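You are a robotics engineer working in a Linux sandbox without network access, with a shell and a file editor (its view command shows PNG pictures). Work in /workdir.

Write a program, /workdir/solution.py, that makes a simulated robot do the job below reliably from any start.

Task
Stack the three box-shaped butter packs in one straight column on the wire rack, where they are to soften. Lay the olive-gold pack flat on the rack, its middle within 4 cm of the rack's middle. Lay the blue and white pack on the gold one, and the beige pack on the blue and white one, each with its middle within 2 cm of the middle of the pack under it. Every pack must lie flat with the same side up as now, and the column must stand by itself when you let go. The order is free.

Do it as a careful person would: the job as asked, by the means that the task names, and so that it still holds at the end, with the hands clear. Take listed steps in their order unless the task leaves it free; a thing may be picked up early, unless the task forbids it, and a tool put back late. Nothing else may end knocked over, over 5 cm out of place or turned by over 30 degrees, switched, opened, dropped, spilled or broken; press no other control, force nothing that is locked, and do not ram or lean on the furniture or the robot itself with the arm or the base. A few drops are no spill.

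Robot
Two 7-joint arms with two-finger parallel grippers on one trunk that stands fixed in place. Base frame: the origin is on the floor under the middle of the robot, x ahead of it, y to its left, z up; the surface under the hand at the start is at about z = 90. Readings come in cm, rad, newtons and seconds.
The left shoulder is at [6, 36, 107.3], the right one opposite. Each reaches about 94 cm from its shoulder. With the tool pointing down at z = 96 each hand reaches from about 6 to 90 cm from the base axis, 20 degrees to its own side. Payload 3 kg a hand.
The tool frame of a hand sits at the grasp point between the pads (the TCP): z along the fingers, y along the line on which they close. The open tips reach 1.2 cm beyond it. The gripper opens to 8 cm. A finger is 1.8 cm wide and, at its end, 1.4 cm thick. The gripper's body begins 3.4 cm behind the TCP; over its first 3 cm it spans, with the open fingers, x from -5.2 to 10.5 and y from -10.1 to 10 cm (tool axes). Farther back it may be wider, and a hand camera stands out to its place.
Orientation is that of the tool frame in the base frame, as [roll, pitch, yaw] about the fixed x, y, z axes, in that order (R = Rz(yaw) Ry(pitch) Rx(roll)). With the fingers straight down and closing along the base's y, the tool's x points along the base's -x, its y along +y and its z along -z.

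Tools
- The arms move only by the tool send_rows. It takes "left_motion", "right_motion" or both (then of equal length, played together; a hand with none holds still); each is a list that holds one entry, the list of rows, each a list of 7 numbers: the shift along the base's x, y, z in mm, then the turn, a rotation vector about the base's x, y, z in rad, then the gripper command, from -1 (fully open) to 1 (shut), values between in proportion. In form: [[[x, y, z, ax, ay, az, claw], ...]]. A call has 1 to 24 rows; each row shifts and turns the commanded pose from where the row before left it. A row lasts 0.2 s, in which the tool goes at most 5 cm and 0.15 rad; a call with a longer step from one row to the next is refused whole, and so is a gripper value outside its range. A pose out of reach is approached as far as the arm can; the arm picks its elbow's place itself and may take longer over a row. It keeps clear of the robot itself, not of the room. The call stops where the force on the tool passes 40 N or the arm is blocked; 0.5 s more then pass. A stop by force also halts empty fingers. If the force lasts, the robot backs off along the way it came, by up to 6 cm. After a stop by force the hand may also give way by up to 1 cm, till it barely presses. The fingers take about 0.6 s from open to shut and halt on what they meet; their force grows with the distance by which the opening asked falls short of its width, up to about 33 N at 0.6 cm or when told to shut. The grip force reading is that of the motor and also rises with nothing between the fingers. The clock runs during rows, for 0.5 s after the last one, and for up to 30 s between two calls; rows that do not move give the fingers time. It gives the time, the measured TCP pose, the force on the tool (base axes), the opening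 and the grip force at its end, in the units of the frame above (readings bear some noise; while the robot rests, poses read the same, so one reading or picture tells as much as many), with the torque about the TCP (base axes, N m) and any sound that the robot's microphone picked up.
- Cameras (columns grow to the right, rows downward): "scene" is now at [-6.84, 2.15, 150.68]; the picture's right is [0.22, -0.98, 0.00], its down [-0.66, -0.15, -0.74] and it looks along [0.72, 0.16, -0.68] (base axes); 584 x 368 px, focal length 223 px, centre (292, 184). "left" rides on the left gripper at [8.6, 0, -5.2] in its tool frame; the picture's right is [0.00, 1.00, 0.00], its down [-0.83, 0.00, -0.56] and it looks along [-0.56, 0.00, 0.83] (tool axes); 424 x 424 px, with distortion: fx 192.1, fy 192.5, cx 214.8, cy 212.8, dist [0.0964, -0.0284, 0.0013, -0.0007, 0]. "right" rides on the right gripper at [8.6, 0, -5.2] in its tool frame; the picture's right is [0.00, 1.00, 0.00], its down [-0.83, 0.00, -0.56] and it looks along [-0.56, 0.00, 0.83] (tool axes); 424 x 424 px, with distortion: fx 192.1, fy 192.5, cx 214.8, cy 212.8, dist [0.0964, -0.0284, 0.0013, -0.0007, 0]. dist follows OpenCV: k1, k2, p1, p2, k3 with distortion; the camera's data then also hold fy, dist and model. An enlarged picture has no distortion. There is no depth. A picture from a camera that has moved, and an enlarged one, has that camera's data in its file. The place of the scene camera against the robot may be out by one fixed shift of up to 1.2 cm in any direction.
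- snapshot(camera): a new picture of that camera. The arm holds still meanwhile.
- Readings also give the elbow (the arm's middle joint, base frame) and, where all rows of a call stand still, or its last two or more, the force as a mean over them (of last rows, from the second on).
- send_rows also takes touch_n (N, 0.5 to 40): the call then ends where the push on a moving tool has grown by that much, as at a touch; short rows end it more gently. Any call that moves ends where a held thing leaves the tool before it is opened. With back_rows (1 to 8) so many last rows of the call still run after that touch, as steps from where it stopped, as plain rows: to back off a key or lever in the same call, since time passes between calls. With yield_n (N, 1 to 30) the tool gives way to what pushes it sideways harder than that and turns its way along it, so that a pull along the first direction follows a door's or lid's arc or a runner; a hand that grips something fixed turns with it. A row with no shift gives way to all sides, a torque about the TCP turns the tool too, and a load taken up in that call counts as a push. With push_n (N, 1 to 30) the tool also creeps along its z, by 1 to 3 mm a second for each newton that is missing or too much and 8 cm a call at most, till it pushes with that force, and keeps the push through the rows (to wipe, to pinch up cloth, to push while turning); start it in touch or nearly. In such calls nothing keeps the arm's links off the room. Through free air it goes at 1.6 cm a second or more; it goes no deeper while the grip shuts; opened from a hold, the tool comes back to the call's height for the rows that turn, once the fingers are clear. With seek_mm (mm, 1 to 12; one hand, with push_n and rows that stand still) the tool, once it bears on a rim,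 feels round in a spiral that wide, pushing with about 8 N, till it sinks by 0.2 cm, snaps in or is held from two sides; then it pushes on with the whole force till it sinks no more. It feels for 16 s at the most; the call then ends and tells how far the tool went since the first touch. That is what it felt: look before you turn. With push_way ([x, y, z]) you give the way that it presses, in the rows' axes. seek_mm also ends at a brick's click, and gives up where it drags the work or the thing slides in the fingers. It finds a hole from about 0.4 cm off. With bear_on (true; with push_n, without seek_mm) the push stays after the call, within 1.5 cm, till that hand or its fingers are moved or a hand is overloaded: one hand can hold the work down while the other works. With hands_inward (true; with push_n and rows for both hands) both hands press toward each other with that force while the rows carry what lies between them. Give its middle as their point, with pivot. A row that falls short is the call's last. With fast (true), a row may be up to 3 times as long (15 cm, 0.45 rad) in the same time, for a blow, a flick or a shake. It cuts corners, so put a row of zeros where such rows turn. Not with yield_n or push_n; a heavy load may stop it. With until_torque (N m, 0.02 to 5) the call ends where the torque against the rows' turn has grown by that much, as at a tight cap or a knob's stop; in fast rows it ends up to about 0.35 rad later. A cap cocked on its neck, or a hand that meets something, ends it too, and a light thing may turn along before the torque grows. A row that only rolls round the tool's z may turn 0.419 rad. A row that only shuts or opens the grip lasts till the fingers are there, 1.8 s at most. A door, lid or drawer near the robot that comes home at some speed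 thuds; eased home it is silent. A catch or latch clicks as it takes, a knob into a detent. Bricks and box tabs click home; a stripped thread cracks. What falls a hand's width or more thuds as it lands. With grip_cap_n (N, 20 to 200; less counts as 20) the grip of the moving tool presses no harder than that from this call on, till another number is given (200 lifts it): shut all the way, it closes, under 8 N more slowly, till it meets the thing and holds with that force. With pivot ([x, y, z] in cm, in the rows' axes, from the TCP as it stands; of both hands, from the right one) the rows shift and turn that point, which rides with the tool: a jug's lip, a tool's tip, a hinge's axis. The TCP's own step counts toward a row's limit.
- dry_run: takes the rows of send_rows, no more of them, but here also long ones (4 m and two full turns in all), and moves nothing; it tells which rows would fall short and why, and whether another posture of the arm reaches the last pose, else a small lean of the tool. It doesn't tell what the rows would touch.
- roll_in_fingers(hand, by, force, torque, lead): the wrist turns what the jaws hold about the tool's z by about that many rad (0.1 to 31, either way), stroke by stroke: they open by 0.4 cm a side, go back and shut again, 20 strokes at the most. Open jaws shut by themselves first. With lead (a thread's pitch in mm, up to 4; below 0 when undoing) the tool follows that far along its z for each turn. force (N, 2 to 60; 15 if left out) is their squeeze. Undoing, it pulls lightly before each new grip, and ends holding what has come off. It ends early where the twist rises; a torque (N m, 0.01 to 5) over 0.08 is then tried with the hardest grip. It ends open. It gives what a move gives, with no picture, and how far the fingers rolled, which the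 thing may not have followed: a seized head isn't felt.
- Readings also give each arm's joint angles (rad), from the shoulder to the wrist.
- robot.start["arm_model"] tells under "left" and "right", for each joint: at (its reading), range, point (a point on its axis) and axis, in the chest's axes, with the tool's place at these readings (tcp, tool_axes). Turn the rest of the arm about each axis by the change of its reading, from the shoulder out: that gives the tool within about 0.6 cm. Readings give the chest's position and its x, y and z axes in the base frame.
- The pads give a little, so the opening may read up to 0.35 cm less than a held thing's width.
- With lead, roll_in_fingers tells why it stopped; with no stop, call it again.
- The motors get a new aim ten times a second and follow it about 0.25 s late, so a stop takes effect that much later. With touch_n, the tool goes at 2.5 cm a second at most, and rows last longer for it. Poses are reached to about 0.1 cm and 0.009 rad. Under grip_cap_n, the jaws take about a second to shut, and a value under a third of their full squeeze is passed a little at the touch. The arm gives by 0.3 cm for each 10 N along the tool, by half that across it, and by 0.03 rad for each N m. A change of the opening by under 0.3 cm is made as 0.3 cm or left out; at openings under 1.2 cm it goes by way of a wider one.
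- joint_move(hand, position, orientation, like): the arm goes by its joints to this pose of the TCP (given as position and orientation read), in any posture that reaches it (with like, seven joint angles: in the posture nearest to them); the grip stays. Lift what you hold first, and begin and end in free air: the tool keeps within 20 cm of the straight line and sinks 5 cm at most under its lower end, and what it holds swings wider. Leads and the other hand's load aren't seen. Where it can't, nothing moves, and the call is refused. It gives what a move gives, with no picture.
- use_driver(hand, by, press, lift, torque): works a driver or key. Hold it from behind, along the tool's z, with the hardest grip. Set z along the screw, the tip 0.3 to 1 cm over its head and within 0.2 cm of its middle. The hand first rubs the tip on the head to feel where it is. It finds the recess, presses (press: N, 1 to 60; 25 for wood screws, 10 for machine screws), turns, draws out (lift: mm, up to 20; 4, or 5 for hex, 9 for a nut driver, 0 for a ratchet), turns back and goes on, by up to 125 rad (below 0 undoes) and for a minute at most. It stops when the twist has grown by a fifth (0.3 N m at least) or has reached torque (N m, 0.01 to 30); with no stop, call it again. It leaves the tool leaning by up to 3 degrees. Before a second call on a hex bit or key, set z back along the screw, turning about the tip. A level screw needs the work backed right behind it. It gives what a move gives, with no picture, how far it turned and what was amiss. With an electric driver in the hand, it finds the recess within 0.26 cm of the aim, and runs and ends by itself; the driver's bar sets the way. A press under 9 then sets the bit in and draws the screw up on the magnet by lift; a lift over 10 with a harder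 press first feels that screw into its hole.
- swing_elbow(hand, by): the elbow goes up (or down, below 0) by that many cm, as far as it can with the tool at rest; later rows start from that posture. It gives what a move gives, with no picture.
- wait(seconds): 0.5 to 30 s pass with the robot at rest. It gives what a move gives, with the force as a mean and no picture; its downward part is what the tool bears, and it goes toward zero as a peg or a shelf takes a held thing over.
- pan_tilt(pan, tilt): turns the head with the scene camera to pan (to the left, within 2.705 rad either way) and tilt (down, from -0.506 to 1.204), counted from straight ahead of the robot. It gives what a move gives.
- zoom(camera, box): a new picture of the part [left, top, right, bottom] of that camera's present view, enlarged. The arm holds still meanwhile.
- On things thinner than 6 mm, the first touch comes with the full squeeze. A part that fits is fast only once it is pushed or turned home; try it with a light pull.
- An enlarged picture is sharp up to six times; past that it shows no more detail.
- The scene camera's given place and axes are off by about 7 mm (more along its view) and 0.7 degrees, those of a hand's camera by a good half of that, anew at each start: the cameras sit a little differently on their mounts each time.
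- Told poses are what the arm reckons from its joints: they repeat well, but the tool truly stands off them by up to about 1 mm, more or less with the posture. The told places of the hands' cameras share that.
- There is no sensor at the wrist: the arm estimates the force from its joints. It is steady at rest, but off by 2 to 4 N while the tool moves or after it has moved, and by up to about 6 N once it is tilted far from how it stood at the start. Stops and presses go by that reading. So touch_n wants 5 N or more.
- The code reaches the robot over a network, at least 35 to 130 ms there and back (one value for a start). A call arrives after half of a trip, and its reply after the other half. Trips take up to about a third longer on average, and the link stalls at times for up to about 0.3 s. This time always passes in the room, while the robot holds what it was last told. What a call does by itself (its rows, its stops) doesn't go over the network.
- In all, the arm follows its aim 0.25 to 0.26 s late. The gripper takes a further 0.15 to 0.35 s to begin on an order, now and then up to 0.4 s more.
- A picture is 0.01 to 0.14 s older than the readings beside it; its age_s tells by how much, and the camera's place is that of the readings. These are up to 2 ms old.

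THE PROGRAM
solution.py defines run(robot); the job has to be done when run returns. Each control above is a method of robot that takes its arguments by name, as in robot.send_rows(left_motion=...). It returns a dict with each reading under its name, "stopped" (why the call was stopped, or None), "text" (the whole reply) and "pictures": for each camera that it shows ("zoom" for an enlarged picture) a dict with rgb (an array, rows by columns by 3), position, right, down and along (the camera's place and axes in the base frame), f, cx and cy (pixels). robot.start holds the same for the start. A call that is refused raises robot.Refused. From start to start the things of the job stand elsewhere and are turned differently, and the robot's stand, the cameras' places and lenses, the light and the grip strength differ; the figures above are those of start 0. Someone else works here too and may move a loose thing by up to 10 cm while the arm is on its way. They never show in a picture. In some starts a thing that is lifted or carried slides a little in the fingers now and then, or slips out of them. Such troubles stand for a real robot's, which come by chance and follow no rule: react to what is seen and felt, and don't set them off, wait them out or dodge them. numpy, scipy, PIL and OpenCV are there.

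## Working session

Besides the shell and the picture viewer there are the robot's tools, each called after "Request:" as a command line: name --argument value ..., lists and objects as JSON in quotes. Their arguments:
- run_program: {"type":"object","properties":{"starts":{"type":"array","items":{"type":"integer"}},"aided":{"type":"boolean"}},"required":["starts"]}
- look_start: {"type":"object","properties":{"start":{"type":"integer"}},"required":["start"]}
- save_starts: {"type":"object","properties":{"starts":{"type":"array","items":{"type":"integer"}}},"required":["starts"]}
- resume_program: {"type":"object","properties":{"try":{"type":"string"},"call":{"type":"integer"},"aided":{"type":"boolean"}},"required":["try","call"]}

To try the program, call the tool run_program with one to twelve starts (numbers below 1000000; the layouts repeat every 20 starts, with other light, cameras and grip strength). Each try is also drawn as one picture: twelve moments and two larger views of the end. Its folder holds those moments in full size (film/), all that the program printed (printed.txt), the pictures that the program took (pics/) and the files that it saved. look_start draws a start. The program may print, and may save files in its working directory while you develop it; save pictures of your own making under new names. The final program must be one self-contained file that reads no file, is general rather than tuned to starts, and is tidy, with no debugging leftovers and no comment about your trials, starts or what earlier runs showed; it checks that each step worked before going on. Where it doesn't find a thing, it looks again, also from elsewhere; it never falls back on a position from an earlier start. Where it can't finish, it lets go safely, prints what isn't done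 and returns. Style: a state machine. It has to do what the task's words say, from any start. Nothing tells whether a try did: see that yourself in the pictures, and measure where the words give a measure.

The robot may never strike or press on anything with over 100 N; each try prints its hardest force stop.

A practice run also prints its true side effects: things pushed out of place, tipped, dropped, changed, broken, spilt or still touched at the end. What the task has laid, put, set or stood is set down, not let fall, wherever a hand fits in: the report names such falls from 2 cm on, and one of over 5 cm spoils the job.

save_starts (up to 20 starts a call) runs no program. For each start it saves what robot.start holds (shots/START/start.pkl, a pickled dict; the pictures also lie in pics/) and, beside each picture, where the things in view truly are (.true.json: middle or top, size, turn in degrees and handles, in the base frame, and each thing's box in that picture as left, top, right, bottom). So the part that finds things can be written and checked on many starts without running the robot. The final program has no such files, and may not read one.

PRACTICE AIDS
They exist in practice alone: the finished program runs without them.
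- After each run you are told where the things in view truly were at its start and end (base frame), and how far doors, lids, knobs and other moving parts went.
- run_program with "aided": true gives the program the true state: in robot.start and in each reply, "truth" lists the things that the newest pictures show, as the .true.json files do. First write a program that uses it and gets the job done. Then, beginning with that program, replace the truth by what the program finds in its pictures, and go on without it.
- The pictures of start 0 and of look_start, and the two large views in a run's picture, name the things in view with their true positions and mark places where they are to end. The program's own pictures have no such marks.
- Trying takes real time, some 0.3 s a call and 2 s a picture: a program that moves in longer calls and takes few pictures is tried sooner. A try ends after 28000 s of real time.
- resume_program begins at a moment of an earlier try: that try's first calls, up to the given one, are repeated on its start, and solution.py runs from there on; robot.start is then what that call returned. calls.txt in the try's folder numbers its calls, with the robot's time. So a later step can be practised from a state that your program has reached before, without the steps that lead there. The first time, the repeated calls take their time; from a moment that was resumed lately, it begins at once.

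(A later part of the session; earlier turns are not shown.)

Request:
run_program --starts '[200,202,206,207,208,211,214,218,216,217]'

```text
start 200: the program ran to its end; ended at 121 s after 65 calls; force stops 0; side effects: none; picture: runs/016_start200/film.png
truly, at the start (base frame, cm): butter pack middle [56.0, -10.0, 92.0], turned -90.0 degrees; cooling rack top [75.4, 14.4, 91.8], turned 7.0 degrees; butter pack middle [69.0, -10.0, 92.0], turned -90.0 degrees; butter pack middle [82.0, -10.0, 92.0], turned -90.0 degrees; cooling rack middle [75.4, 14.4, 90.9], turned 7.0 degrees; clear cake box middle [60.2, 41.2, 91.8], turned -60.0 degrees; cake box lid middle [74.1, 49.2, 94.3], turned to 162.0 degrees (shut 0.0, open 162.0); pumpkin cake middle [87.3, 45.3, 92.5]; paper square middle [88.3, 47.0, 90.1], its own corners [[83.4, 55.8, 90.0], [79.0, 43.9, 90.0], [93.7, 37.8, 90.0], [94.0, 51.7, 90.5]], 100% lying open
truly, at the end (base frame, cm): butter pack middle [75.5, 15.3, 93.8], turned -91.0 degrees; cooling rack top [75.4, 14.4, 91.8], turned 7.0 degrees; butter pack middle [75.6, 15.3, 97.8], turned -91.0 degrees; butter pack middle [75.9, 15.4, 101.8], turned -87.0 degrees; clear cake box middle [60.2, 41.2, 91.8], turned -60.0 degrees; cake box lid middle [74.1, 49.2, 94.3], turned to 162.0 degrees (shut 0.0, open 162.0); cooling rack middle [75.4, 14.4, 90.9], turned 7.0 degrees
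truly, parts that move: cake box lid turns from 0 (shut) to 162 (open) degrees: 162 at the start, 162 to 162 on the way, 162 at the end
The gold pack is set down at x = 75.5, y = 14.5.
The blue pack is set down at x = 75.6, y = 14.5.
The beige pack is set down at x = 67.0, y = -10.1.
The beige pack is set down at x = 76.0, y = 14.7.
The column stands on the rack.

start 202: the program ran to its end; ended at 90 s after 50 calls; force stops 0; side effects: none; picture: runs/016_start202/film.png
truly, at the start (base frame, cm): butter pack middle [51.0, -5.0, 92.0], turned -90.0 degrees; cooling rack top [71.1, 18.9, 91.8], turned -177.0 degrees; butter pack middle [64.0, -5.0, 92.0], turned -90.0 degrees; butter pack middle [77.0, -5.0, 92.0], turned -90.0 degrees; cooling rack middle [71.1, 18.9, 90.9], turned -177.0 degrees; clear cake box middle [55.2, 46.2, 91.8], turned -60.0 degrees; cake box lid middle [69.1, 54.2, 94.3], turned to 162.0 degrees (shut 0.0, open 162.0); pumpkin cake middle [82.3, 50.3, 92.5]; paper square middle [83.3, 52.0, 90.1], its own corners [[78.4, 60.8, 90.0], [74.0, 48.9, 90.0], [88.7, 42.8, 90.0], [89.0, 56.7, 90.5]], 100% lying open
truly, at the end (base frame, cm): butter pack middle [70.5, 19.6, 93.8], turned -90.0 degrees; cooling rack top [71.1, 18.9, 91.8], turned -177.0 degrees; butter pack middle [70.5, 19.6, 97.8], turned -90.0 degrees; butter pack middle [70.5, 19.9, 101.8], turned -90.0 degrees; clear cake box middle [55.2, 46.2, 91.8], turned -60.0 degrees; cake box lid middle [69.1, 54.2, 94.3], turned to 162.0 degrees (shut 0.0, open 162.0); cooling rack middle [71.1, 18.9, 90.9], turned -177.0 degrees; pumpkin cake middle [82.3, 50.3, 92.5]
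truly, parts that move: cake box lid turns from 0 (shut) to 162 (open) degrees: 162 at the start, 162 to 162 on the way, 162 at the end
The gold pack is set down at x = 70.4, y = 19.7.
The blue pack is set down at x = 70.5, y = 19.7.
The beige pack is set down at x = 70.5, y = 19.7.
The column stands on the rack.

start 206: the program ran to its end; ended at 93 s after 48 calls; force stops 0; side effects: none; picture: runs/016_start206/film.png
truly, at the start (base frame, cm): butter pack middle [51.0, -5.0, 92.0], turned -90.0 degrees; cooling rack top [66.0, 16.8, 91.8], turned 3.0 degrees; butter pack middle [64.0, -5.0, 92.0], turned -90.0 degrees; butter pack middle [77.0, -5.0, 92.0], turned -90.0 degrees; cooling rack middle [66.0, 16.8, 90.9], turned 3.0 degrees; clear cake box middle [55.2, 46.2, 91.8], turned -60.0 degrees; cake box lid middle [69.1, 54.2, 94.3], turned to 162.0 degrees (shut 0.0, open 162.0); pumpkin cake middle [82.3, 50.3, 92.5]
truly, at the end (base frame, cm): butter pack middle [65.5, 16.8, 93.8], turned -90.0 degrees; cooling rack top [66.0, 16.8, 91.8], turned 3.0 degrees; butter pack middle [65.5, 16.8, 97.8], turned -90.0 degrees; butter pack middle [65.2, 16.8, 101.8], turned -87.0 degrees; clear cake box middle [55.2, 46.2, 91.8], turned -60.0 degrees; cake box lid middle [69.1, 54.2, 94.3], turned to 162.0 degrees (shut 0.0, open 162.0); cooling rack middle [66.0, 16.8, 90.9], turned 3.0 degrees; pumpkin cake middle [82.3, 50.3, 92.5]
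truly, parts that move: cake box lid turns from 0 (shut) to 162 (open) degrees: 162 at the start, 162 to 162 on the way, 162 at the end
The gold pack is set down at x = 65.5, y = 16.8.
The blue pack is set down at x = 65.5, y = 16.9.
The beige pack is set down at x = 65.2, y = 16.5.
The column stands on the rack.

start 207: the program ran to its end; ended at 115 s after 66 calls; force stops 0; side effects: none; picture: runs/016_start207/film.png
truly, at the start (base frame, cm): butter pack middle [56.0, -5.0, 92.0], turned -90.0 degrees; cooling rack top [69.6, 15.6, 91.8], turned 176.0 degrees; butter pack middle [69.0, -5.0, 92.0], turned -90.0 degrees; butter pack middle [82.0, -5.0, 92.0], turned -90.0 degrees; cooling rack middle [69.6, 15.6, 90.9], turned 176.0 degrees; clear cake box middle [60.2, 46.2, 91.8], turned -60.0 degrees
truly, at the end (base frame, cm): butter pack middle [68.5, 15.5, 93.8], turned -90.0 degrees; butter pack middle [68.6, 15.7, 97.8], turned -90.0 degrees; butter pack middle [68.6, 15.5, 101.8], turned -90.0 degrees; clear cake box middle [60.2, 46.2, 91.8], turned -60.0 degrees; cake box lid middle [74.1, 54.2, 94.3], turned to 162.0 degrees (shut 0.0, open 162.0); cooling rack middle [69.6, 15.6, 90.9], turned 176.0 degrees
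truly, parts that move: cake box lid turns from 0 (shut) to 162 (open) degrees: 162 at the start, 162 to 162 on the way, 162 at the end
carry: stopped in row 7 (left hand): the held thing left the tool; the commanded pose is now the measured one
The gold pack is set down at x = 68.5, y = 15.3.
The blue pack is set down at x = 68.6, y = 15.7.
The beige pack is set down at x = 68.6, y = 15.1.
The column stands on the rack.

start 208: the program ran to its end; ended at 113 s after 60 calls; force stops 0; side effects: none; picture: runs/016_start208/film.png
truly, at the start (base frame, cm): butter pack middle [46.0, -5.0, 92.0], turned -90.0 degrees; cooling rack top [58.9, 17.9, 91.8], turned 4.0 degrees; butter pack middle [59.0, -5.0, 92.0], turned -90.0 degrees; butter pack middle [72.0, -5.0, 92.0], turned -90.0 degrees; cooling rack middle [58.9, 17.9, 90.9], turned 4.0 degrees; clear cake box middle [50.2, 46.2, 91.8], turned -60.0 degrees; cake box lid middle [64.1, 54.2, 94.3], turned to 162.0 degrees (shut 0.0, open 162.0); pumpkin cake middle [77.3, 50.3, 92.5]; paper square middle [78.3, 52.0, 90.1], its own corners [[73.4, 60.8, 90.0], [69.0, 48.9, 90.0], [83.7, 42.8, 90.0], [84.0, 56.7, 90.5]], 100% lying open
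truly, at the end (base frame, cm): butter pack middle [58.2, 17.2, 93.8], turned -90.0 degrees; butter pack middle [58.2, 17.0, 97.8], turned -89.0 degrees; butter pack middle [58.1, 16.7, 101.8], turned -88.0 degrees; clear cake box middle [50.2, 46.2, 91.8], turned -60.0 degrees; cake box lid middle [64.1, 54.2, 94.3], turned to 162.0 degrees (shut 0.0, open 162.0); cooling rack middle [58.9, 17.9, 90.9], turned 4.0 degrees; pumpkin cake middle [77.3, 50.3, 92.5]; paper square middle [78.3, 52.0, 90.1], its own corners [[73.4, 60.8, 90.0], [69.0, 48.9, 90.0], [83.7, 42.8, 90.0], [84.0, 56.7, 90.5]], 100% lying open
truly, parts that move: cake box lid turns from 0 (shut) to 162 (open) degrees: 162 at the start, 162 to 162 on the way, 162 at the end
approach: the gold pack is no longer there
The gold pack is set down at x = 58.2, y = 17.2.
The blue pack is set down at x = 58.2, y = 17.0.
The beige pack is set down at x = 58.1, y = 16.8.
The column stands on the rack.

start 211: the program ran to its end; ended at 125 s after 66 calls; force stops 0; side effects: none; picture: runs/016_start211/film.png
truly, at the start (base frame, cm): butter pack middle [51.0, -5.0, 92.0], turned -90.0 degrees; cooling rack top [62.6, 17.9, 91.8], turned 5.0 degrees; butter pack middle [64.0, -5.0, 92.0], turned -90.0 degrees; butter pack middle [77.0, -5.0, 92.0], turned -90.0 degrees; cooling rack middle [62.6, 17.9, 90.9], turned 5.0 degrees; clear cake box middle [55.2, 46.2, 91.8], turned -60.0 degrees; cake box lid middle [69.0, 54.2, 94.3], turned to 162.0 degrees (shut 0.0, open 162.0)
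truly, at the end (base frame, cm): butter pack middle [62.1, 17.4, 93.8], turned -90.0 degrees; cooling rack top [62.6, 17.9, 91.8], turned 5.0 degrees; butter pack middle [62.0, 17.5, 97.8], turned -91.0 degrees; butter pack middle [61.9, 17.3, 101.8], turned -89.0 degrees; clear cake box middle [55.2, 46.2, 91.8], turned -60.0 degrees; cooling rack middle [62.6, 17.9, 90.9], turned 5.0 degrees; cake box lid middle [69.0, 54.2, 94.3], turned to 162.0 degrees (shut 0.0, open 162.0); pumpkin cake middle [82.3, 50.3, 92.5]
truly, parts that move: cake box lid turns from 0 (shut) to 162 (open) degrees: 162 at the start, 162 to 162 on the way, 162 at the end
carry: stopped in row 11 (left hand): the held thing left the tool; the commanded pose is now the measured one
The gold pack is set down at x = 62.0, y = 17.4.
The blue pack is set down at x = 62.0, y = 17.3.
The beige pack is set down at x = 61.9, y = 17.1.
The column stands on the rack.

start 214: the program ran to its end; ended at 95 s after 52 calls; force stops 0; side effects: none; picture: runs/016_start214/film.png
truly, at the start (base frame, cm): butter pack middle [51.0, -5.0, 92.0], turned -90.0 degrees; cooling rack top [63.0, 17.6, 91.8], turned 6.0 degrees; butter pack middle [64.0, -5.0, 92.0], turned -90.0 degrees; butter pack middle [77.0, -5.0, 92.0], turned -90.0 degrees; cooling rack middle [63.0, 17.6, 90.9], turned 6.0 degrees; clear cake box middle [55.2, 46.2, 91.8], turned -60.0 degrees; cake box lid middle [69.1, 54.2, 94.3], turned to 162.0 degrees (shut 0.0, open 162.0); pumpkin cake middle [82.3, 50.3, 92.5]
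truly, at the end (base frame, cm): butter pack middle [62.8, 18.1, 93.8], turned -90.0 degrees; cooling rack top [63.0, 17.6, 91.8], turned 6.0 degrees; butter pack middle [62.8, 18.2, 97.8], turned -90.0 degrees; butter pack middle [63.0, 17.9, 101.8], turned -90.0 degrees; clear cake box middle [55.2, 46.2, 91.8], turned -60.0 degrees; cooling rack middle [63.0, 17.6, 90.9], turned 6.0 degrees; cake box lid middle [69.1, 54.2, 94.3], turned to 162.0 degrees (shut 0.0, open 162.0); pumpkin cake middle [82.3, 50.3, 92.5]
truly, parts that move: cake box lid turns from 0 (shut) to 162 (open) degrees: 162 at the start, 162 to 162 on the way, 162 at the end
The gold pack is set down at x = 63.0, y = 18.0.
The blue pack is set down at x = 62.9, y = 18.1.
The beige pack is set down at x = 63.0, y = 18.7.
The column stands on the rack.

start 218: the program ran to its end; ended at 164 s after 90 calls; force stops 0; side effects: none; picture: runs/016_start218/film.png
truly, at the start (base frame, cm): butter pack middle [56.0, -5.0, 92.0], turned -90.0 degrees; cooling rack top [62.2, 21.5, 91.8], turned 178.0 degrees; butter pack middle [69.0, -5.0, 92.0], turned -90.0 degrees; butter pack middle [82.0, -5.0, 92.0], turned -90.0 degrees; cooling rack middle [62.2, 21.5, 90.9], turned 178.0 degrees; clear cake box middle [60.2, 46.2, 91.8], turned -60.0 degrees; cake box lid middle [74.1, 54.2, 94.3], turned to 162.0 degrees (shut 0.0, open 162.0)
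truly, at the end (base frame, cm): butter pack middle [62.4, 21.6, 93.8], turned -90.0 degrees; cooling rack top [62.2, 21.5, 91.8], turned 178.0 degrees; butter pack middle [62.2, 21.8, 97.8], turned -91.0 degrees; butter pack middle [62.1, 21.5, 101.8], turned -85.0 degrees; clear cake box middle [60.2, 46.2, 91.8], turned -60.0 degrees; cooling rack middle [62.2, 21.5, 90.9], turned 178.0 degrees; cake box lid middle [74.1, 54.2, 94.3], turned to 162.0 degrees (shut 0.0, open 162.0)
truly, parts that move: cake box lid turns from 0 (shut) to 162 (open) degrees: 162 at the start, 162 to 162 on the way, 162 at the end
carry: stopped in row 4 (left hand): the held thing left the tool; the commanded pose is now the measured one
The gold pack is set down at x = 62.4, y = 21.6.
carry: stopped in row 5 (left hand): the held thing left the tool; the commanded pose is now the measured one
Sliding the blue pack to where it can be gripped.
The blue pack is set down at x = 62.2, y = 21.7.
The beige pack is set down at x = 62.1, y = 22.0.
The column stands on the rack.

start 216: the program ran to its end; ended at 133 s after 72 calls; force stops 0; side effects: none; picture: runs/016_start216/film.png
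truly, at the start (base frame, cm): butter pack middle [56.0, -10.0, 92.0], turned -90.0 degrees; cooling rack top [73.6, 12.7, 91.8], turned -176.0 degrees; butter pack middle [69.0, -10.0, 92.0], turned -90.0 degrees; butter pack middle [82.0, -10.0, 92.0], turned -90.0 degrees; cooling rack middle [73.6, 12.7, 90.9], turned -176.0 degrees; clear cake box middle [60.2, 41.2, 91.8], turned -60.0 degrees; cake box lid middle [74.1, 49.2, 94.3], turned to 162.0 degrees (shut 0.0, open 162.0); pumpkin cake middle [87.3, 45.3, 92.5]; paper square middle [88.3, 47.0, 90.1], its own corners [[83.4, 55.8, 90.0], [79.0, 43.9, 90.0], [93.7, 37.8, 90.0], [94.0, 51.7, 90.5]], 100% lying open
truly, at the end (base frame, cm): butter pack middle [73.5, 12.8, 93.8], turned -110.0 degrees; cooling rack top [73.6, 12.7, 91.8], turned -176.0 degrees; butter pack middle [73.7, 12.9, 97.8], turned -110.0 degrees; butter pack middle [73.7, 12.8, 101.8], turned -108.0 degrees; clear cake box middle [60.2, 41.2, 91.8], turned -60.0 degrees; cake box lid middle [74.1, 49.2, 94.3], turned to 162.0 degrees (shut 0.0, open 162.0); cooling rack middle [73.6, 12.7, 90.9], turned -176.0 degrees
truly, parts that move: cake box lid turns from 0 (shut) to 162 (open) degrees: 162 at the start, 162 to 162 on the way, 162 at the end
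carry: stopped in row 7 (left hand): the held thing left the tool; the commanded pose is now the measured one
carry: stopped in row 5 (left hand): the held thing left the tool; the commanded pose is now the measured one
The gold pack is set down at x = 73.4, y = 12.6.
The blue pack is set down at x = 73.5, y = 12.7.
The beige pack is set down at x = 73.6, y = 12.6.
The column stands on the rack.

start 217: the program ran to its end; ended at 93 s after 50 calls; force stops 0; side effects: none; picture: runs/016_start217/film.png
truly, at the start (base frame, cm): butter pack middle [56.0, -10.0, 92.0], turned -90.0 degrees; cooling rack top [74.0, 13.5, 91.8], turned 7.0 degrees; butter pack middle [69.0, -10.0, 92.0], turned -90.0 degrees; butter pack middle [82.0, -10.0, 92.0], turned -90.0 degrees; cooling rack middle [74.0, 13.5, 90.9], turned 7.0 degrees; clear cake box middle [60.2, 41.2, 91.8], turned -60.0 degrees; cake box lid middle [74.0, 49.2, 94.3], turned to 162.0 degrees (shut 0.0, open 162.0)
truly, at the end (base frame, cm): butter pack middle [73.4, 13.3, 93.8], turned -120.0 degrees; cooling rack top [74.0, 13.5, 91.8], turned 7.0 degrees; butter pack middle [73.4, 13.4, 97.8], turned -121.0 degrees; butter pack middle [73.1, 13.4, 101.8], turned -118.0 degrees; clear cake box middle [60.2, 41.2, 91.8], turned -60.0 degrees; cake box lid middle [74.0, 49.2, 94.3], turned to 162.0 degrees (shut 0.0, open 162.0); cooling rack middle [74.0, 13.5, 90.9], turned 7.0 degrees
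truly, parts that move: cake box lid turns from 0 (shut) to 162 (open) degrees: 162 at the start, 162 to 162 on the way, 162 at the end
The gold pack is set down at x = 73.5, y = 13.3.
The blue pack is set down at x = 73.5, y = 13.5.
The beige pack is set down at x = 72.8, y = 12.7.
The column stands on the rack.
```

```bash
cd /workdir && cat dev/build.sh && wc -l src/*.py && cat src/a_head.py src/b_vision.py
```

```text
#!/bin/sh
# usage: dev/build.sh [extra files appended after the program]
cd /workdir && cat src/a_head.py src/b_vision.py src/c_arm.py src/d_scene.py src/e_plan.py src/f_job.py "$@" > solution.py && python3 -c "import ast;ast.parse(open('solution.py').read())" && wc -l solution.py
  110 src/a_head.py
  272 src/b_vision.py
  175 src/c_arm.py
  167 src/d_scene.py
  149 src/e_plan.py
  277 src/f_job.py
 1150 total
"""Stack the gold, the blue and white, and the beige butter pack on the wire rack.

The head camera finds the packs and the rack; the hand cameras measure a pack before it
is gripped, in the fingers, and against the pack below. A state machine (Job) always works
on the lowest pack that is out of place, so a pack that was moved, slipped or came to lie
badly is simply found and handled again. Lengths are in cm and angles in rad.
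"""
import itertools
from collections import Counter
from dataclasses import dataclass
from enum import Enum, auto

import cv2
import numpy as np
from scipy.spatial.transform import Rotation

ORDER = ("gold", "blue", "beige")
TABLE_Z = 90.0
PACK_HALF = np.array([5.0, 3.1, 2.0])
RACK_HALF = np.array([20.0, 13.0, 0.9])
UP = np.array([0.0, 0.0, 1.0])
LEVEL = np.array([1.0, 1.0, 0.0])
DEG = np.pi / 180


# ------------------------------------------------------------------------------ geometry

def wrap(angle, period=2 * np.pi):
    return (angle + period / 2) % period - period / 2


def unit(vector):
    return vector / max(np.linalg.norm(vector), 1e-9)


def turn_z(angle):
    c, s = np.cos(angle), np.sin(angle)
    return np.array([[c, -s, 0], [s, c, 0], [0, 0, 1]])


def turn_y(angle):
    c, s = np.cos(angle), np.sin(angle)
    return np.array([[c, 0, s], [0, 1, 0], [-s, 0, c]])


def grid(*values):
    return np.array(list(itertools.product(*values)), float)


SOLE = grid(np.linspace(-1, 1, 5), np.linspace(-1, 1, 3), [-1]) * PACK_HALF
WIDE_SOLE = SOLE * (1.4, 1.5, 1.0)


@dataclass
class Pose:
    """A place, and the frame's axes as columns. A pack's x is its length, its z its label."""
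    centre: np.ndarray
    axes: np.ndarray

    @staticmethod
    def flat(x, y, z, yaw):
        return Pose(np.array([x, y, z], float), turn_z(yaw))

    @property
    def yaw(self):
        return np.arctan2(self.axes[1, 0] - self.axes[0, 1], self.axes[0, 0] + self.axes[1, 1])

    @property
    def tilt(self):
        return np.arccos(np.clip(self.axes[2, 2], -1, 1))

    def __matmul__(self, other):
        return Pose(self.to_outer(other.centre), self.axes @ other.axes)

    def inverse(self):
        return Pose(-self.axes.T @ self.centre, self.axes.T)

    def shifted(self, shift):
        return Pose(self.centre + shift, self.axes)

    def to_outer(self, points):
        return points @ self.axes.T + self.centre

    def to_inner(self, points):
        return (points - self.centre) @ self.axes

    def apart(self, other):
        """The horizontal distance between the two middles."""
        return np.linalg.norm((self.centre - other.centre)[:2])

    def askew(self, other):
        """The angle between the two lengthwise lines, seen from above."""
        return abs(wrap(self.yaw - other.yaw, np.pi))


class Terrain:
    """The table top with some (pose, half size) blocks on it, as a field of heights."""

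    def __init__(self, blocks):
        self.blocks = blocks

    def height(self, points, margin=0.0):
        z = np.full(points.shape[:-1], TABLE_Z)
        for pose, half in self.blocks:
            inside = (np.abs((points - pose.centre) * LEVEL @ pose.axes) <= half + margin).all(-1)
            z[inside] = np.maximum(z[inside], pose.centre[2] + np.abs(pose.axes[2]) @ half)
        return z

    def clearance(self, points, margin):
        return (points[..., 2] - self.height(points, margin)).min(-1)


# -------------------------------------------------------------------------------- vision

# A colour is (log of green over red, counted from the table's wood; blue over green).
# For each pack: the stretch of colours that its label takes, and that of its plain faces.
COLOURS = {
    "gold": (((0.25, 0.15), (0.32, 0.60)), ((0.14, 0.05), (0.15, 0.36))),
    "blue": (((0.43, 0.89), (0.75, 1.35)), ((0.20, 0.72), (0.32, 0.84))),
    "beige": (((0.33, 0.66), (0.46, 0.90)), ((0.00, 0.45), (0.31, 0.79))),
}
COLOUR_SPREAD = np.array([0.05, 0.08])
UNSEEN = 0.45  # what a hidden part of a model scores: less than a match, more than a miss


def pack_model():
    """Sample points on a pack: per face, and per half edge with the two faces it joins."""
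    faces, normals, edges, joins = [], [], [], []
    for axis, sign in itertools.product(range(3), (-1, 1)):
        spots = grid([-0.8, -0.3, 0.3, 0.8], [-0.8, -0.3, 0.3, 0.8])
        faces.append(np.insert(spots, axis, sign, axis=1) * PACK_HALF)
        normals.append(sign * np.eye(3)[axis])
    for a, b in itertools.combinations(range(6), 2):
        way = np.cross(normals[a], normals[b])
        for half in (-1, 1) if way.any() else ():
            along = half * np.linspace(0.08, 0.88, 5)[:, None]
            edges.append((normals[a] + normals[b] + along * way) * PACK_HALF)
            joins.append((a, b))
    return np.array(faces), np.array(normals), np.array(edges), np.array(joins)


FACES, NORMALS, EDGES, JOINS = pack_model()
LABEL_FACE = 5
FACE_AREAS = PACK_HALF.prod() / (np.abs(NORMALS) @ PACK_HALF)


def ramp(values, low, high):
    return np.clip((values - low) / (high - low), 0, 1)


def disc(size):
    return cv2.getStructuringElement(cv2.MORPH_ELLIPSE, (size, size))


def sample(image, pixels):
    flat = pixels.astype(np.float32).reshape(len(pixels), -1, 2)
    values = cv2.remap(image, flat, None, cv2.INTER_LINEAR, borderMode=cv2.BORDER_CONSTANT)
    return values.reshape(pixels.shape[:-1] + image.shape[2:])


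class View:
    """One picture, freed of distortion, with the maps that models are matched against."""

    def __init__(self, picture, shift=0.0, turn=np.eye(3)):
        self.place = np.array(picture["position"]) + shift
        self.axes = np.array([picture["right"], picture["down"], picture["along"]]) @ turn.T
        self.focal = np.array([picture["f"], picture.get("fy", picture["f"])])
        self.middle = np.array([picture["cx"], picture["cy"]])
        rgb = np.ascontiguousarray(picture["rgb"])
        self.depth = np.full(rgb.shape[:2], 1e3, np.float32)
        if "dist" in picture:
            matrix = np.vstack([np.c_[np.diag(self.focal), self.middle], UP])
            lens = np.array(picture["dist"], float)
            rgb = cv2.undistort(rgb, matrix, lens)
            self.depth[cv2.undistort(np.full_like(rgb[..., 0], 255), matrix, lens) < 255] = 0
        rows, columns = np.indices(rgb.shape[:2])
        self.rays = np.dstack([(np.dstack([columns, rows]) - self.middle) / self.focal,
                               np.ones(rgb.shape[:2])]) @ self.axes
        pixels_per_cm = self.focal[0] * max(-self.axes[2, 2], 0.6) / (self.place[2] - TABLE_Z)
        self._make_maps(rgb.astype(np.float32), disc(2 * int(np.clip(0.28 * pixels_per_cm + 0.5, 2, 5)) + 1))

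    def _make_maps(self, rgb, wire):
        red, green, blue = cv2.split(cv2.GaussianBlur(rgb, (0, 0), 0.8) + 8)
        hue = np.log(green / red)
        wood = (red > 50) & (red < 250) & (blue < 0.33 * red) & (hue < -0.33)
        hue -= np.clip(np.median(hue[wood]), -0.65, -0.42) if wood.sum() > 500 else -0.5
        self.wires = cv2.morphologyEx(blue / red, cv2.MORPH_TOPHAT, wire)
        hue, pale, light = (cv2.morphologyEx(layer, cv2.MORPH_OPEN, wire)
                            for layer in (hue, blue / green, np.log(red + green)))
        self.colour = np.dstack([np.minimum(hue, 0.75), np.minimum(pale, 1.35)])
        self.blue = ramp(pale, 1.05, 1.2)
        self.glare = ramp(light, np.log(380), np.log(460)) * ramp(hue, 0.25, 0.33)
        self.contrast = np.dstack([4 * np.minimum(hue, 0.6), 2 * np.minimum(pale, 1.1), light])

    def likeness(self, stretch):
        """How near each pixel's colour is to a stretch of colours, from 0 to 1."""
        start, end = np.array(stretch) / COLOUR_SPREAD
        off, way = self.colour / COLOUR_SPREAD - start, end - start
        off -= np.clip(off @ way / (way @ way), 0, 1)[..., None] * way
        return ramp(np.linalg.norm(off, axis=-1), 2.0, 0.9).astype(np.float32)

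    def project(self, points):
        seen = ((points - self.place) @ self.axes.T).astype(np.float32)
        depth = np.maximum(seen[..., 2], 0.5)
        return seen[..., :2] / depth[..., None] * self.focal + self.middle, depth

    def on_level(self, rays, z):
        return self.place + rays * ((z - self.place[2]) / np.minimum(rays[..., 2], -1e-3))[..., None]

    def at_height(self, pose, z):
        """The pose, moved along its line of sight until its middle is at the height z."""
        return Pose(self.on_level(pose.centre - self.place, z), pose.axes)

    def hide(self, blocks):
        self.depth = self.depth_behind(blocks)

    def depth_behind(self, blocks):
        """The depth from which on each pixel is hidden by one of the (pose, half size) blocks."""
        depth = self.depth
        for pose, half in blocks:
            start, ways = pose.to_inner(self.place), self.rays @ pose.axes + 1e-9
            a, b = (-half - start) / ways, (half - start) / ways
            enter, leave = np.minimum(a, b).max(-1), np.maximum(a, b).min(-1)
            depth = np.where((enter < leave) & (enter > 0), np.minimum(depth, enter), depth)
        return depth.astype(np.float32)


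def placed(points, centres, axes):
    """The points of a model under each of many poses."""
    moved = points.reshape(-1, 3) @ axes.transpose(0, 2, 1) + centres[:, None]
    return moved.reshape((len(centres),) + points.shape)


def agreement(values, weights, shown, unseen):
    """A weighted geometric mean over a model's parts, so that one bad part tells.

    Hidden parts count with the value `unseen`, or not at all if that is None.
    """
    seen = (weights * shown).sum(1) + 1e-6
    logs = (weights * shown * np.log(0.12 + 0.88 * values)).sum(1) + 1e-6 * np.log(0.12)
    if unseen is None:
        return np.exp(logs / seen)
    total = weights.sum(1) + 1e-6
    return np.exp((logs + (total - seen) * np.log(unseen)) / total)


def mean_where(values, free):
    return (values * free).sum(2) / np.maximum(free.sum(2), 1)


class PackMatch:
    """Scores poses of one pack in one view by the colours of its faces and by its edges."""
    half = PACK_HALF

    def __init__(self, view, name, blocks=()):
        self.view, self.depth = view, cv2.erode(view.depth_behind(blocks), disc(5))
        self.label, self.plain = (view.likeness(stretch) for stretch in COLOURS[name])
        self.label = np.maximum(self.label, 0.8 * view.glare).astype(np.float32)
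        self.striped = name == "blue"

    def likelihood(self):
        return cv2.blur(self.label, (13, 13)) ** 4 * (1.1 - cv2.blur(self.label, (91, 91))) ** 2

    def __call__(self, centres, axes, width, unseen=UNSEEN):
        """Gives each pose's score, from 0 to 1, and the share of its edges that shows."""
        view = self.view
        to_eye = np.einsum("ni,nij->nj", view.place - centres, axes)[:, None] - NORMALS * PACK_HALF
        facing = (to_eye * NORMALS).sum(-1) / np.linalg.norm(to_eye, axis=-1)

        pixels, depth = view.project(placed(FACES, centres, axes))
        suits = sample(self.plain, pixels)
        suits[:, LABEL_FACE] = sample(self.label, pixels[:, LABEL_FACE])
        free = sample(self.depth, pixels) > depth
        suits = mean_where(suits, free)
        stripe = ramp(mean_where(sample(view.blue, pixels), free)[:, LABEL_FACE], 0.03, 0.22)
        suits[:, LABEL_FACE] *= stripe if self.striped else 1 - stripe
        colour = agreement(suits, np.maximum(facing, 0) * FACE_AREAS, free.mean(2), unseen)

        pixels, depth = view.project(placed(EDGES, centres, axes))
        way = pixels[:, :, -1:] - pixels[:, :, :1]
        length = np.linalg.norm(way, axis=-1, keepdims=True) + 1e-3
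        across = width * way[..., ::-1] * (1, -1) / length
        sides = pixels + across, pixels - across
        free = np.minimum(*(sample(self.depth, side) for side in sides)) > depth
        step = mean_where(np.subtract(*(sample(view.contrast, side) for side in sides)), free[..., None])
        strength = np.linalg.norm(step, axis=-1)
        weights = np.sqrt(length[:, :, 0, 0]) * (facing[:, JOINS].max(-1) > 0.03)
        edges = agreement(strength / (strength + 0.25), weights, free.mean(2), unseen)
        return colour ** 0.4 * edges ** 0.6, (weights * free.mean(2)).sum(1) / (weights.sum(1) + 1e-6)


class RackMatch:
    """Scores poses of the rack: wire along its rim and inside it, none around it."""
    half = RACK_HALF

    def __init__(self, view, blocks=()):
        self.view, self.depth = view, cv2.erode(view.depth_behind(blocks), disc(5))
        self.wire = ramp(view.wires, 0.03, 0.15)
        self.mesh = cv2.morphologyEx(self.wire, cv2.MORPH_CLOSE, disc(9))
        steps = np.linspace(-0.92, 0.92, 20)
        sides = np.array([side for sign in (-1, 1) for side in (grid(steps, [sign], [1]), grid([sign], steps, [1]))])
        outward = np.where(np.abs(sides) == 1, sides, 0) * (1, 1, 0)
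        self.rim, self.inside, self.outside = (sides * RACK_HALF + by * outward for by in (-0.2, -2.0, 1.8))

    def likelihood(self):
        return cv2.blur(self.mesh, (61, 61)) ** 4

    def __call__(self, centres, axes, width, unseen=UNSEEN):
        points = placed(np.array([self.rim, self.inside, self.outside]), centres, axes)
        pixels, depth = self.view.project(points)
        wire = np.minimum(1.3 * cv2.GaussianBlur(self.wire, (0, 0), width / 2), 1)
        suits = np.concatenate([sample(wire, pixels[:, 0]), sample(self.mesh, pixels[:, 1]),
                                1 - sample(self.mesh, pixels[:, 2])], axis=1)
        free = (sample(self.depth, pixels) > depth).reshape(suits.shape)
        shown = free.mean(2)
        return agreement(mean_where(suits, free), np.ones_like(shown), shown, unseen), shown.mean(1)


@dataclass
class Fit:
    pose: Pose
    score: float  # of the whole model, to compare fits by
    quality: float  # of the part that shows
    shown: float


def as_arrays(poses):
    return np.array([pose.centre for pose in poses]), np.array([pose.axes for pose in poses])


def fit(match, seeds, spread, frame=np.eye(3), stiffness=0.0, floor=None):
    """An annealed random search round the seed poses.

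    `spread` is how far it looks along and about the axes of `frame`; `stiffness` is what
    the square of each of these six steps costs. With `floor`, the model's lowest corner
    stays at that height.
    """
    rng = np.random.default_rng(0)
    spread = np.array(spread, float)
    centres, axes = as_arrays(seeds)

    def poses(seed, steps):
        moved = centres[seed] + steps[:, :3] @ frame.T
        turned = Rotation.from_rotvec(steps[:, 3:] @ frame.T).as_matrix() @ axes[seed]
        if floor is not None:
            moved[:, 2] = floor + np.abs(turned[:, 2]) @ match.half
        return moved, turned

    seed = np.arange(900) % len(seeds)
    steps = rng.normal(size=(len(seed), 6)) * spread * 0.6
    steps[:len(seeds)] = 0
    pixels_per_cm = match.view.focal[0] / max(np.linalg.norm(centres[0] - match.view.place), 1)
    coarse = np.clip(0.3 * pixels_per_cm * spread[:3].max(), 3, 8)
    for progress in np.linspace(0, 1, 8 + 2 * np.count_nonzero(spread)):
        scores = match(*poses(seed, steps), coarse * (1.8 / coarse) ** progress)[0]
        scores -= (stiffness * steps ** 2).sum(1)
        best = np.argsort(-scores)[:round(30 - 24 * progress)]
        parents = np.resize(best, 240)
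        noise = rng.normal(size=(240, 6)) * spread * 0.5 * 0.08 ** progress * rng.random((240, 1))
        noise[:len(best)] = 0
        seed, steps = seed[parents], steps[parents] + noise
    centre, turn = poses(seed[:1], steps[:1])
    quality, shown = match(centre, turn, 2.5, None)
    return Fit(Pose(centre[0], turn[0]), scores[best[0]], quality[0], shown[0])


def search(match, z, spread=(1.5, 1.5, 0, 0, 0, 0.3), places=4):
    """Fits the model, its middle at the height z, at the likeliest places of the whole view."""
    rng = np.random.default_rng(0)
    view = match.view
    spots = view.on_level(view.rays, z + match.half[2]) - match.half[2] * UP
    steep = view.rays[..., 2] < -0.4 * np.linalg.norm(view.rays, axis=-1)
    near = steep & (np.linalg.norm(spots[..., :2], axis=-1) < 110) & (view.depth > 100)
    odds = (match.likelihood() * near).ravel().astype(float) + 1e-9
    spots = spots.reshape(-1, 3)[rng.choice(odds.size, 3000, p=odds / odds.sum())]
    seeds = [Pose(spot, turn_z(rng.uniform(0, np.pi))) for spot in spots]
    left, fits = np.argsort(-match(*as_arrays(seeds), 4.0)[0]), []
    while len(left) and len(fits) < places:
        close = np.linalg.norm(spots[left] - spots[left[0]], axis=1) < 5
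        fits.append(fit(match, [seeds[i] for i in left[close][:20]], spread))
        left = left[~close]
    return sorted(fits, key=lambda found: -found.score)
```

```bash
cd /workdir && cat src/c_arm.py src/d_scene.py
```

```text
# ---------------------------------------------------------------------------------- arms

OPEN, SHUT = -1.0, 1.0
HOVER = 7.5  # how far a hand stands back from a pack to look at it
CARRY_GAP = 3.3  # what a carried pack keeps between itself and all below it
FREE_GAP = 4.0  # the same for an empty hand


class Setback(Exception):
    """A step did not work as it should."""


@dataclass
class Stance:
    """A pose of the tool with a level closing line. The hand's camera faces the heading."""
    point: np.ndarray
    heading: float
    lean: float

    @property
    def pose(self):
        return Pose(self.point, turn_z(self.heading) @ turn_y(-self.lean) * (-1, 1, -1))

    def shifted(self, shift):
        return Stance(self.point + shift, self.heading, self.lean)

    def backed(self, distance):
        return self.shifted(-distance * self.pose.axes[:, 2])

    def turn_to(self, other):
        return np.hypot(other.heading - self.heading, other.lean - self.lean)

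    def line_to(self, other, step):
        """The stances after this one on the straight way to the other, one for each row."""
        way = other.point - self.point
        count = int(np.ceil(max(np.linalg.norm(way) / step, self.turn_to(other) / 0.11, 1)))
        return [Stance(self.point + share * way, self.heading + share * (other.heading - self.heading),
                       self.lean + share * (other.lean - self.lean))
                for share in np.arange(1, count + 1) / count]


def underside(opening):
    """Points of the hand that can meet something from above: fingers, palm and camera."""
    half = opening / 2
    return np.vstack([grid([-0.9, 0.9], [-half - 1.4, -half, half, half + 1.4], [1.2]),
                      grid([-1.0, 1.0], [-half - 2.6, half + 2.6], [-1.2]),
                      grid([-5.2, 0, 5.2], np.linspace(-10, 10, 7), [-3.4]),
                      grid([8.0, 10.5], [-3, 0, 3], [-3.4])])


OPEN_HAND, SHUT_HAND = underside(8.0), underside(0.0)


class Arm:
    """One arm: its reach, its motions and its camera."""

    def __init__(self, robot, side):
        self.robot, self.side = robot, side
        self.readings = robot.start
        self.claw = OPEN
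        self.camera_shift = np.zeros(3)
        model = robot.start["arm_model"][side]
        joints, along = np.array(model["point"]), np.array(model["tool_axes"][2])
        self.shoulder = joints[0] + robot.start["chest position"]
        self.span = np.linalg.norm(joints[3] - joints[1]) + np.linalg.norm(joints[5] - joints[3])
        hand = model["tcp"] - joints[5]
        self.wrist_back = hand @ along
        self.wrist_aside = np.linalg.norm(hand - self.wrist_back * along)
        self.home = Stance(np.array([48.0, np.sign(self.shoulder[1]) * 37, TABLE_Z + 26]), 0.0, 0.0)

    @property
    def pose(self):
        turn = Rotation.from_euler("xyz", self.readings[f"{self.side}_orientation"])
        return Pose(np.array(self.readings[f"{self.side}_position"]), turn.as_matrix())

    @property
    def stance(self):
        pose = self.pose
        return Stance(pose.centre, np.arctan2(-pose.axes[0, 1], pose.axes[1, 1]), np.arcsin(-pose.axes[2, 0]))

    @property
    def opening(self):
        return self.readings[f"{self.side}_opening"]

    @property
    def holds_pack(self):
        return self.claw == SHUT and abs(self.opening - 2 * PACK_HALF[1]) < 0.45

    def bearing(self, point):
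        return np.arctan2(point[1] - self.shoulder[1], point[0] - self.shoulder[0])

    def slack(self, stance):
        """How much farther the arm could stretch from this stance; below zero it is out of reach."""
        if abs(stance.heading - self.bearing(stance.point)) > 110 * DEG:
            return -np.inf
        along = stance.pose.axes[:, 2]
        wrist = stance.point - self.wrist_back * along - self.shoulder
        aside = np.linalg.norm(np.cross(wrist, along)) - self.wrist_aside
        return self.span - np.hypot(wrist @ along, aside)

    def within_reach(self, stance):
        while -np.inf < self.slack(stance) < 0:
            stance = stance.shifted(0.3 * unit((self.shoulder - stance.point) * LEVEL))
        return stance

    def _send(self, rows, **options):
        self.readings = self.robot.send_rows(**{f"{self.side}_motion": [rows]}, **options)
        return self.readings["stopped"]

    def grip(self, claw):
        self.claw = claw
        self._send([[0.0] * 6 + [claw]])

    def follow(self, stances, step, **options):
        """Goes through the stances at `step` cm a row at most. Gives why it was stopped, or None."""
        way = [self.stance]
        for stance in stances:
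            way += way[-1].line_to(stance, step)
        poses = [self.pose] + [stance.pose for stance in way[1:]]
        rows = [[*(10 * (b.centre - a.centre)), *Rotation.from_matrix(b.axes @ a.axes.T).as_rotvec(), self.claw]
                for a, b in zip(poses, poses[1:])]
        for first in range(0, len(rows), 24):
            stopped = self._send(rows[first:first + 24], **options)
            if stopped:
                return stopped
        return None

    def move(self, stances, step=3.0):
        """Follows the stances, and raises a Setback unless it gets to the last."""
        stopped = self.follow(stances, step)
        if stopped:
            raise Setback(stopped)
        if np.linalg.norm(self.stance.point - stances[-1].point) > 1 or self.stance.turn_to(stances[-1]) > 0.1:
            raise Setback(f"the {self.side} arm fell short")

    def feel(self, stance, step, force):
        """Goes gently to the stance. Tells whether it touched something on the way."""
        return bool(self.follow([stance], step, touch_n=force))

    def travel(self, goal, terrain, load=None):
        """Goes to the goal, or over it, as high as the terrain demands of the hand and its load."""
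        body, gap, step = OPEN_HAND, FREE_GAP, 4.5
        if load is not None:
            body, gap, step = np.vstack([OPEN_HAND, load.to_outer(SOLE)]), CARRY_GAP, 2.5
        line = [self.stance] + self.stance.line_to(goal, 0.7 * step)
        heights = np.array([stance.point[2] for stance in line])
        room = terrain.clearance(np.array([stance.pose.to_outer(body) for stance in line]), 3.0)
        index = np.arange(len(line))
        ramps = heights + np.maximum(gap - room, 0) - 0.7 * step * np.abs(index - index[:, None])
        self.move([self.within_reach(stance.shifted(rise * UP))
                   for stance, rise in zip(line, ramps.max(1) - heights)], step)

    def park(self, terrain):
        if np.linalg.norm(self.pose.centre - self.home.point) > 1:
            self.travel(self.home, terrain)

    def look(self):
        """Gives the hand camera's view, with the parts that the hand itself hides marked."""
        reply = self.robot.snapshot(camera=self.side)
        self.readings = {**self.readings, **reply}
        view = View(reply["pictures"][self.side], self.pose.axes @ self.camera_shift)
        parts = [((0, 0, -6), (3.2, 11, 2.6))]
        for sign in (-1, 1):
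            parts += [((0, sign * (self.opening / 2 + 1), -0.3), (1.1, 1.0, 1.6)),
                      ((0, sign * (self.opening / 2 + 3), -2.4), (1.1, 2.6, 1.0))]
        view.hide([(self.pose @ Pose.flat(*centre, 0), np.array(half)) for centre, half in parts])
        return view

    def look_over(self, point, terrain):
        """Gives the hand camera's view of the surroundings of a point, from high above."""
        above = (point - 8 * unit((point - self.shoulder) * LEVEL)) * LEVEL + (TABLE_Z + 24) * UP
        self.travel(self.within_reach(Stance(above, self.bearing(above), 0.0)), terrain)
        return self.look()


# --------------------------------------------------------------------------------- scene

GOOD_FIT, FAIR_FIT = 0.72, 0.6
TILTED = 6 * DEG
WORK_AREA = grid([32, 100], [-33, 42], [TABLE_Z])
SIDE_AREAS = (WORK_AREA + (0, -35, 0), WORK_AREA + (0, 35, 0))


class Head:
    """The head camera, and the turn that brings it into line with the arms."""

    def __init__(self, robot):
        self.robot = robot
        self.turn = np.eye(3)
        robot.pan_tilt(pan=0.08, tilt=0.68)
        self.whole = View(robot.snapshot(camera="scene")["pictures"]["scene"])

    def look(self, area):
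        pixels = np.clip(self.whole.project(area)[0], 0, self.whole.depth.shape[::-1])
        box = [int(value) for value in (*pixels.min(0), *pixels.max(0))]
        return View(self.robot.zoom(camera="scene", box=box)["pictures"]["zoom"], turn=self.turn)

    def correct(self, pairs):
        """Takes pairs of where the head saw a thing and where it really is."""
        turns = [np.cross(*(unit(pose.centre - self.whole.place) for pose in pair)) for pair in pairs]
        turns = [turn for turn in turns if np.linalg.norm(turn) < 4 * DEG]
        if turns:
            self.turn = Rotation.from_rotvec(np.median(turns, axis=0)).as_matrix() @ self.turn


class Scene:
    """Where the rack and the packs were last seen, and which of them are not found now."""

    def __init__(self):
        self.rack = None
        self.packs = {}
        self.first_seen = {}
        self.missing = {"rack", *ORDER}

    def blocks(self, without=None, below=np.inf):
        return [(pose, PACK_HALF) for name, pose in self.packs.items()
                if name != without and name not in self.missing and pose.centre[2] < below]

    def terrain(self, without=None, below=np.inf):
        return Terrain(self.blocks(without, below) + ([(self.rack, RACK_HALF)] if self.rack else []))

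    def update(self, view, names):
        """Looks for the named things: first where they were, from the top down, then everywhere."""
        if "rack" in names:
            self._note("rack", self._find_rack(view))
        packs = [name for name in ORDER if name in names]
        packs.sort(key=lambda name: -self.packs[name].centre[2] if name in self.packs else 0)
        for name in packs:
            self._note(name, self._find_pack(view, name, everywhere=False))
        for name in packs:
            if name in self.missing:
                self._note(name, self._find_pack(view, name, everywhere=True))

    def _note(self, name, pose):
        if pose is None:
            self.missing.add(name)
            return
        self.missing.discard(name)
        if name == "rack":
            self.rack = pose
        else:
            self.packs[name] = pose
            self.first_seen.setdefault(name, pose)

    def _find_rack(self, view):
        match, z, spread = RackMatch(view, self.blocks()), TABLE_Z + RACK_HALF[2], (3, 3, 2, 0, 0, 0.2)
        fits = [fit(match, [self.rack], spread)] if self.rack else []
        if not fits or fits[0].quality < GOOD_FIT:
            fits += search(match, z, spread=spread)
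        best = max(fits, key=lambda found: found.score)
        return view.at_height(best.pose, z) if best.score > (GOOD_FIT + FAIR_FIT) / 2 else None

    def _find_pack(self, view, name, everywhere):
        others, last = self.blocks(name), self.packs.get(name)
        match = PackMatch(view, name, others)

        def merit(found):
            moved = found.pose.apart(last) if last else 16
            clash = any((np.abs(pose.to_inner(found.pose.centre)) < half + 1).all() for pose, half in others)
            return found.quality - 0.006 * moved - 2 * max(0, 0.33 - found.shown) - clash

        fits = [fit(match, [last], (3, 3, 0, 0, 0, 0.15))] if last else []
        if everywhere:
            levels = {TABLE_Z + PACK_HALF[2]} | ({round(last.centre[2], 1)} if last else set())
            fits += [found for z in levels for found in search(match, z)]
            stacked = [pose.shifted(side * 2 * half[2] * UP) for pose, half in others for side in (-1, 1)]
            fits += [fit(match, [seed], (3, 3, 0, 0, 0, 0.4)) for seed in stacked if seed.centre[2] > TABLE_Z + 1]
        fits = [self._settle(match, name, found) for found in sorted(fits, key=merit)[-3:]]
        best = max(fits, key=merit, default=None)
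        return best.pose if best and merit(best) > (FAIR_FIT if everywhere else GOOD_FIT) else None

    def _support(self, name, pose):
        """The heights of what is under a pack and close round it."""
        return self.terrain(name, below=pose.centre[2] + 2).height(pose.to_outer(WIDE_SOLE)).round(1)

    def _settle(self, match, name, found):
        """Refits a pack so that it lies on what is under it: flat, or tilted over an edge."""
        pose, view = found.pose, match.view
        support, flat = self._support(name, pose), Pose.flat(*pose.centre, pose.yaw)
        levels = set(support + PACK_HALF[2])
        if name in self.packs and self.packs[name].tilt < 0.01:
            levels.add(round(self.packs[name].centre[2], 1))
        best = max((found if abs(z - pose.centre[2]) < 0.1 and pose.tilt < 0.01
                    else fit(match, [view.at_height(flat, z)], (1.5, 1.5, 0, 0, 0, 0.15)) for z in sorted(levels)),
                   key=lambda one: one.score)
        for floor in np.unique(support)[:-1]:
            tilted = self._fit_tilted(match, name, flat, np.maximum(support, floor))
            if tilted and tilted.score > best.score + 0.015:
                best = tilted
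        return best

    def _fit_tilted(self, match, name, flat, support):
        """Fits a pack with one edge on the lowest and its sole on the highest part of its support."""
        uphill = unit((support - support.mean()) @ flat.to_outer(SOLE) * LEVEL)
        tip = Rotation.from_rotvec(min(np.ptp(support) / 7.5, 0.6) * np.cross(uphill, UP)).as_matrix()
        seed = match.view.at_height(Pose(flat.centre, tip @ flat.axes), support.min() + 2.5 + 0.4 * np.ptp(support))
        found = fit(match, [seed], (1.5, 1.5, 0, 0.25, 0.25, 0.2), stiffness=np.array([0, 0, 0, 0.3, 0.3, 0]),
                    floor=support.min())
        propped = np.cov(self._support(name, found.pose), found.pose.to_outer(SOLE)[:, 2])[0, 1] > 0.05
        return found if propped and found.pose.tilt > TILTED else None

    @staticmethod
    def under(name):
        """The name of the pack that belongs under this one, or None."""
        return (None, *ORDER)[ORDER.index(name)]

    def goal(self, name):
        if self.under(name):
            return self.packs[self.under(name)].shifted(2 * PACK_HALF[2] * UP)
        return Pose.flat(*self.rack.centre + (RACK_HALF[2] + PACK_HALF[2]) * UP, self.packs[name].yaw)

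    def lying_on(self, name):
        pack = self.packs[name]
        area = Terrain([(pack, PACK_HALF)])
        return [other for other, pose in self.packs.items() if other not in self.missing
                and pose.centre[2] > pack.centre[2] + 1.5 and area.height(pose.to_outer(SOLE)).max() > TABLE_Z]

    def in_place(self, name):
        if self.missing & {name, "rack"}:
            return False
        pack, goal = self.packs[name], self.goal(name)
        limit = (1.2 if self.under(name) else 2.6) + (0.4 if self.lying_on(name) else 0)
        return (pack.apart(goal) < limit and abs(pack.centre[2] - goal.centre[2]) < 1
                and pack.tilt < TILTED and pack.askew(goal) < 15 * DEG)

    def to_do(self):
        """The lowest pack that is out of place, and all that belong above it."""
        return list(itertools.dropwhile(self.in_place, ORDER))

    def spare_places(self, name):
        """Free, level places between those where the rack and the packs have stood."""
        terrain = self.terrain(name)
        corners = [pose.centre for pose in (self.rack, *self.first_seen.values())]
        spots = {tuple((a + share * (b - a))[:2].round()) for a, b in itertools.combinations(corners, 2)
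                 for share in np.linspace(0, 1, 7)}
        for spot, yaw in itertools.product(sorted(spots), np.arange(0, 180, 30) * DEG):
            around = terrain.height(Pose.flat(*spot, 0, yaw).to_outer(WIDE_SOLE))
            place = Pose.flat(*spot, around[0] + PACK_HALF[2], yaw)
            if np.ptp(around) < 0.1 and around[0] < TABLE_Z + 3 and (name == ORDER[0] or place.apart(self.rack) > 16):
                yield place
```

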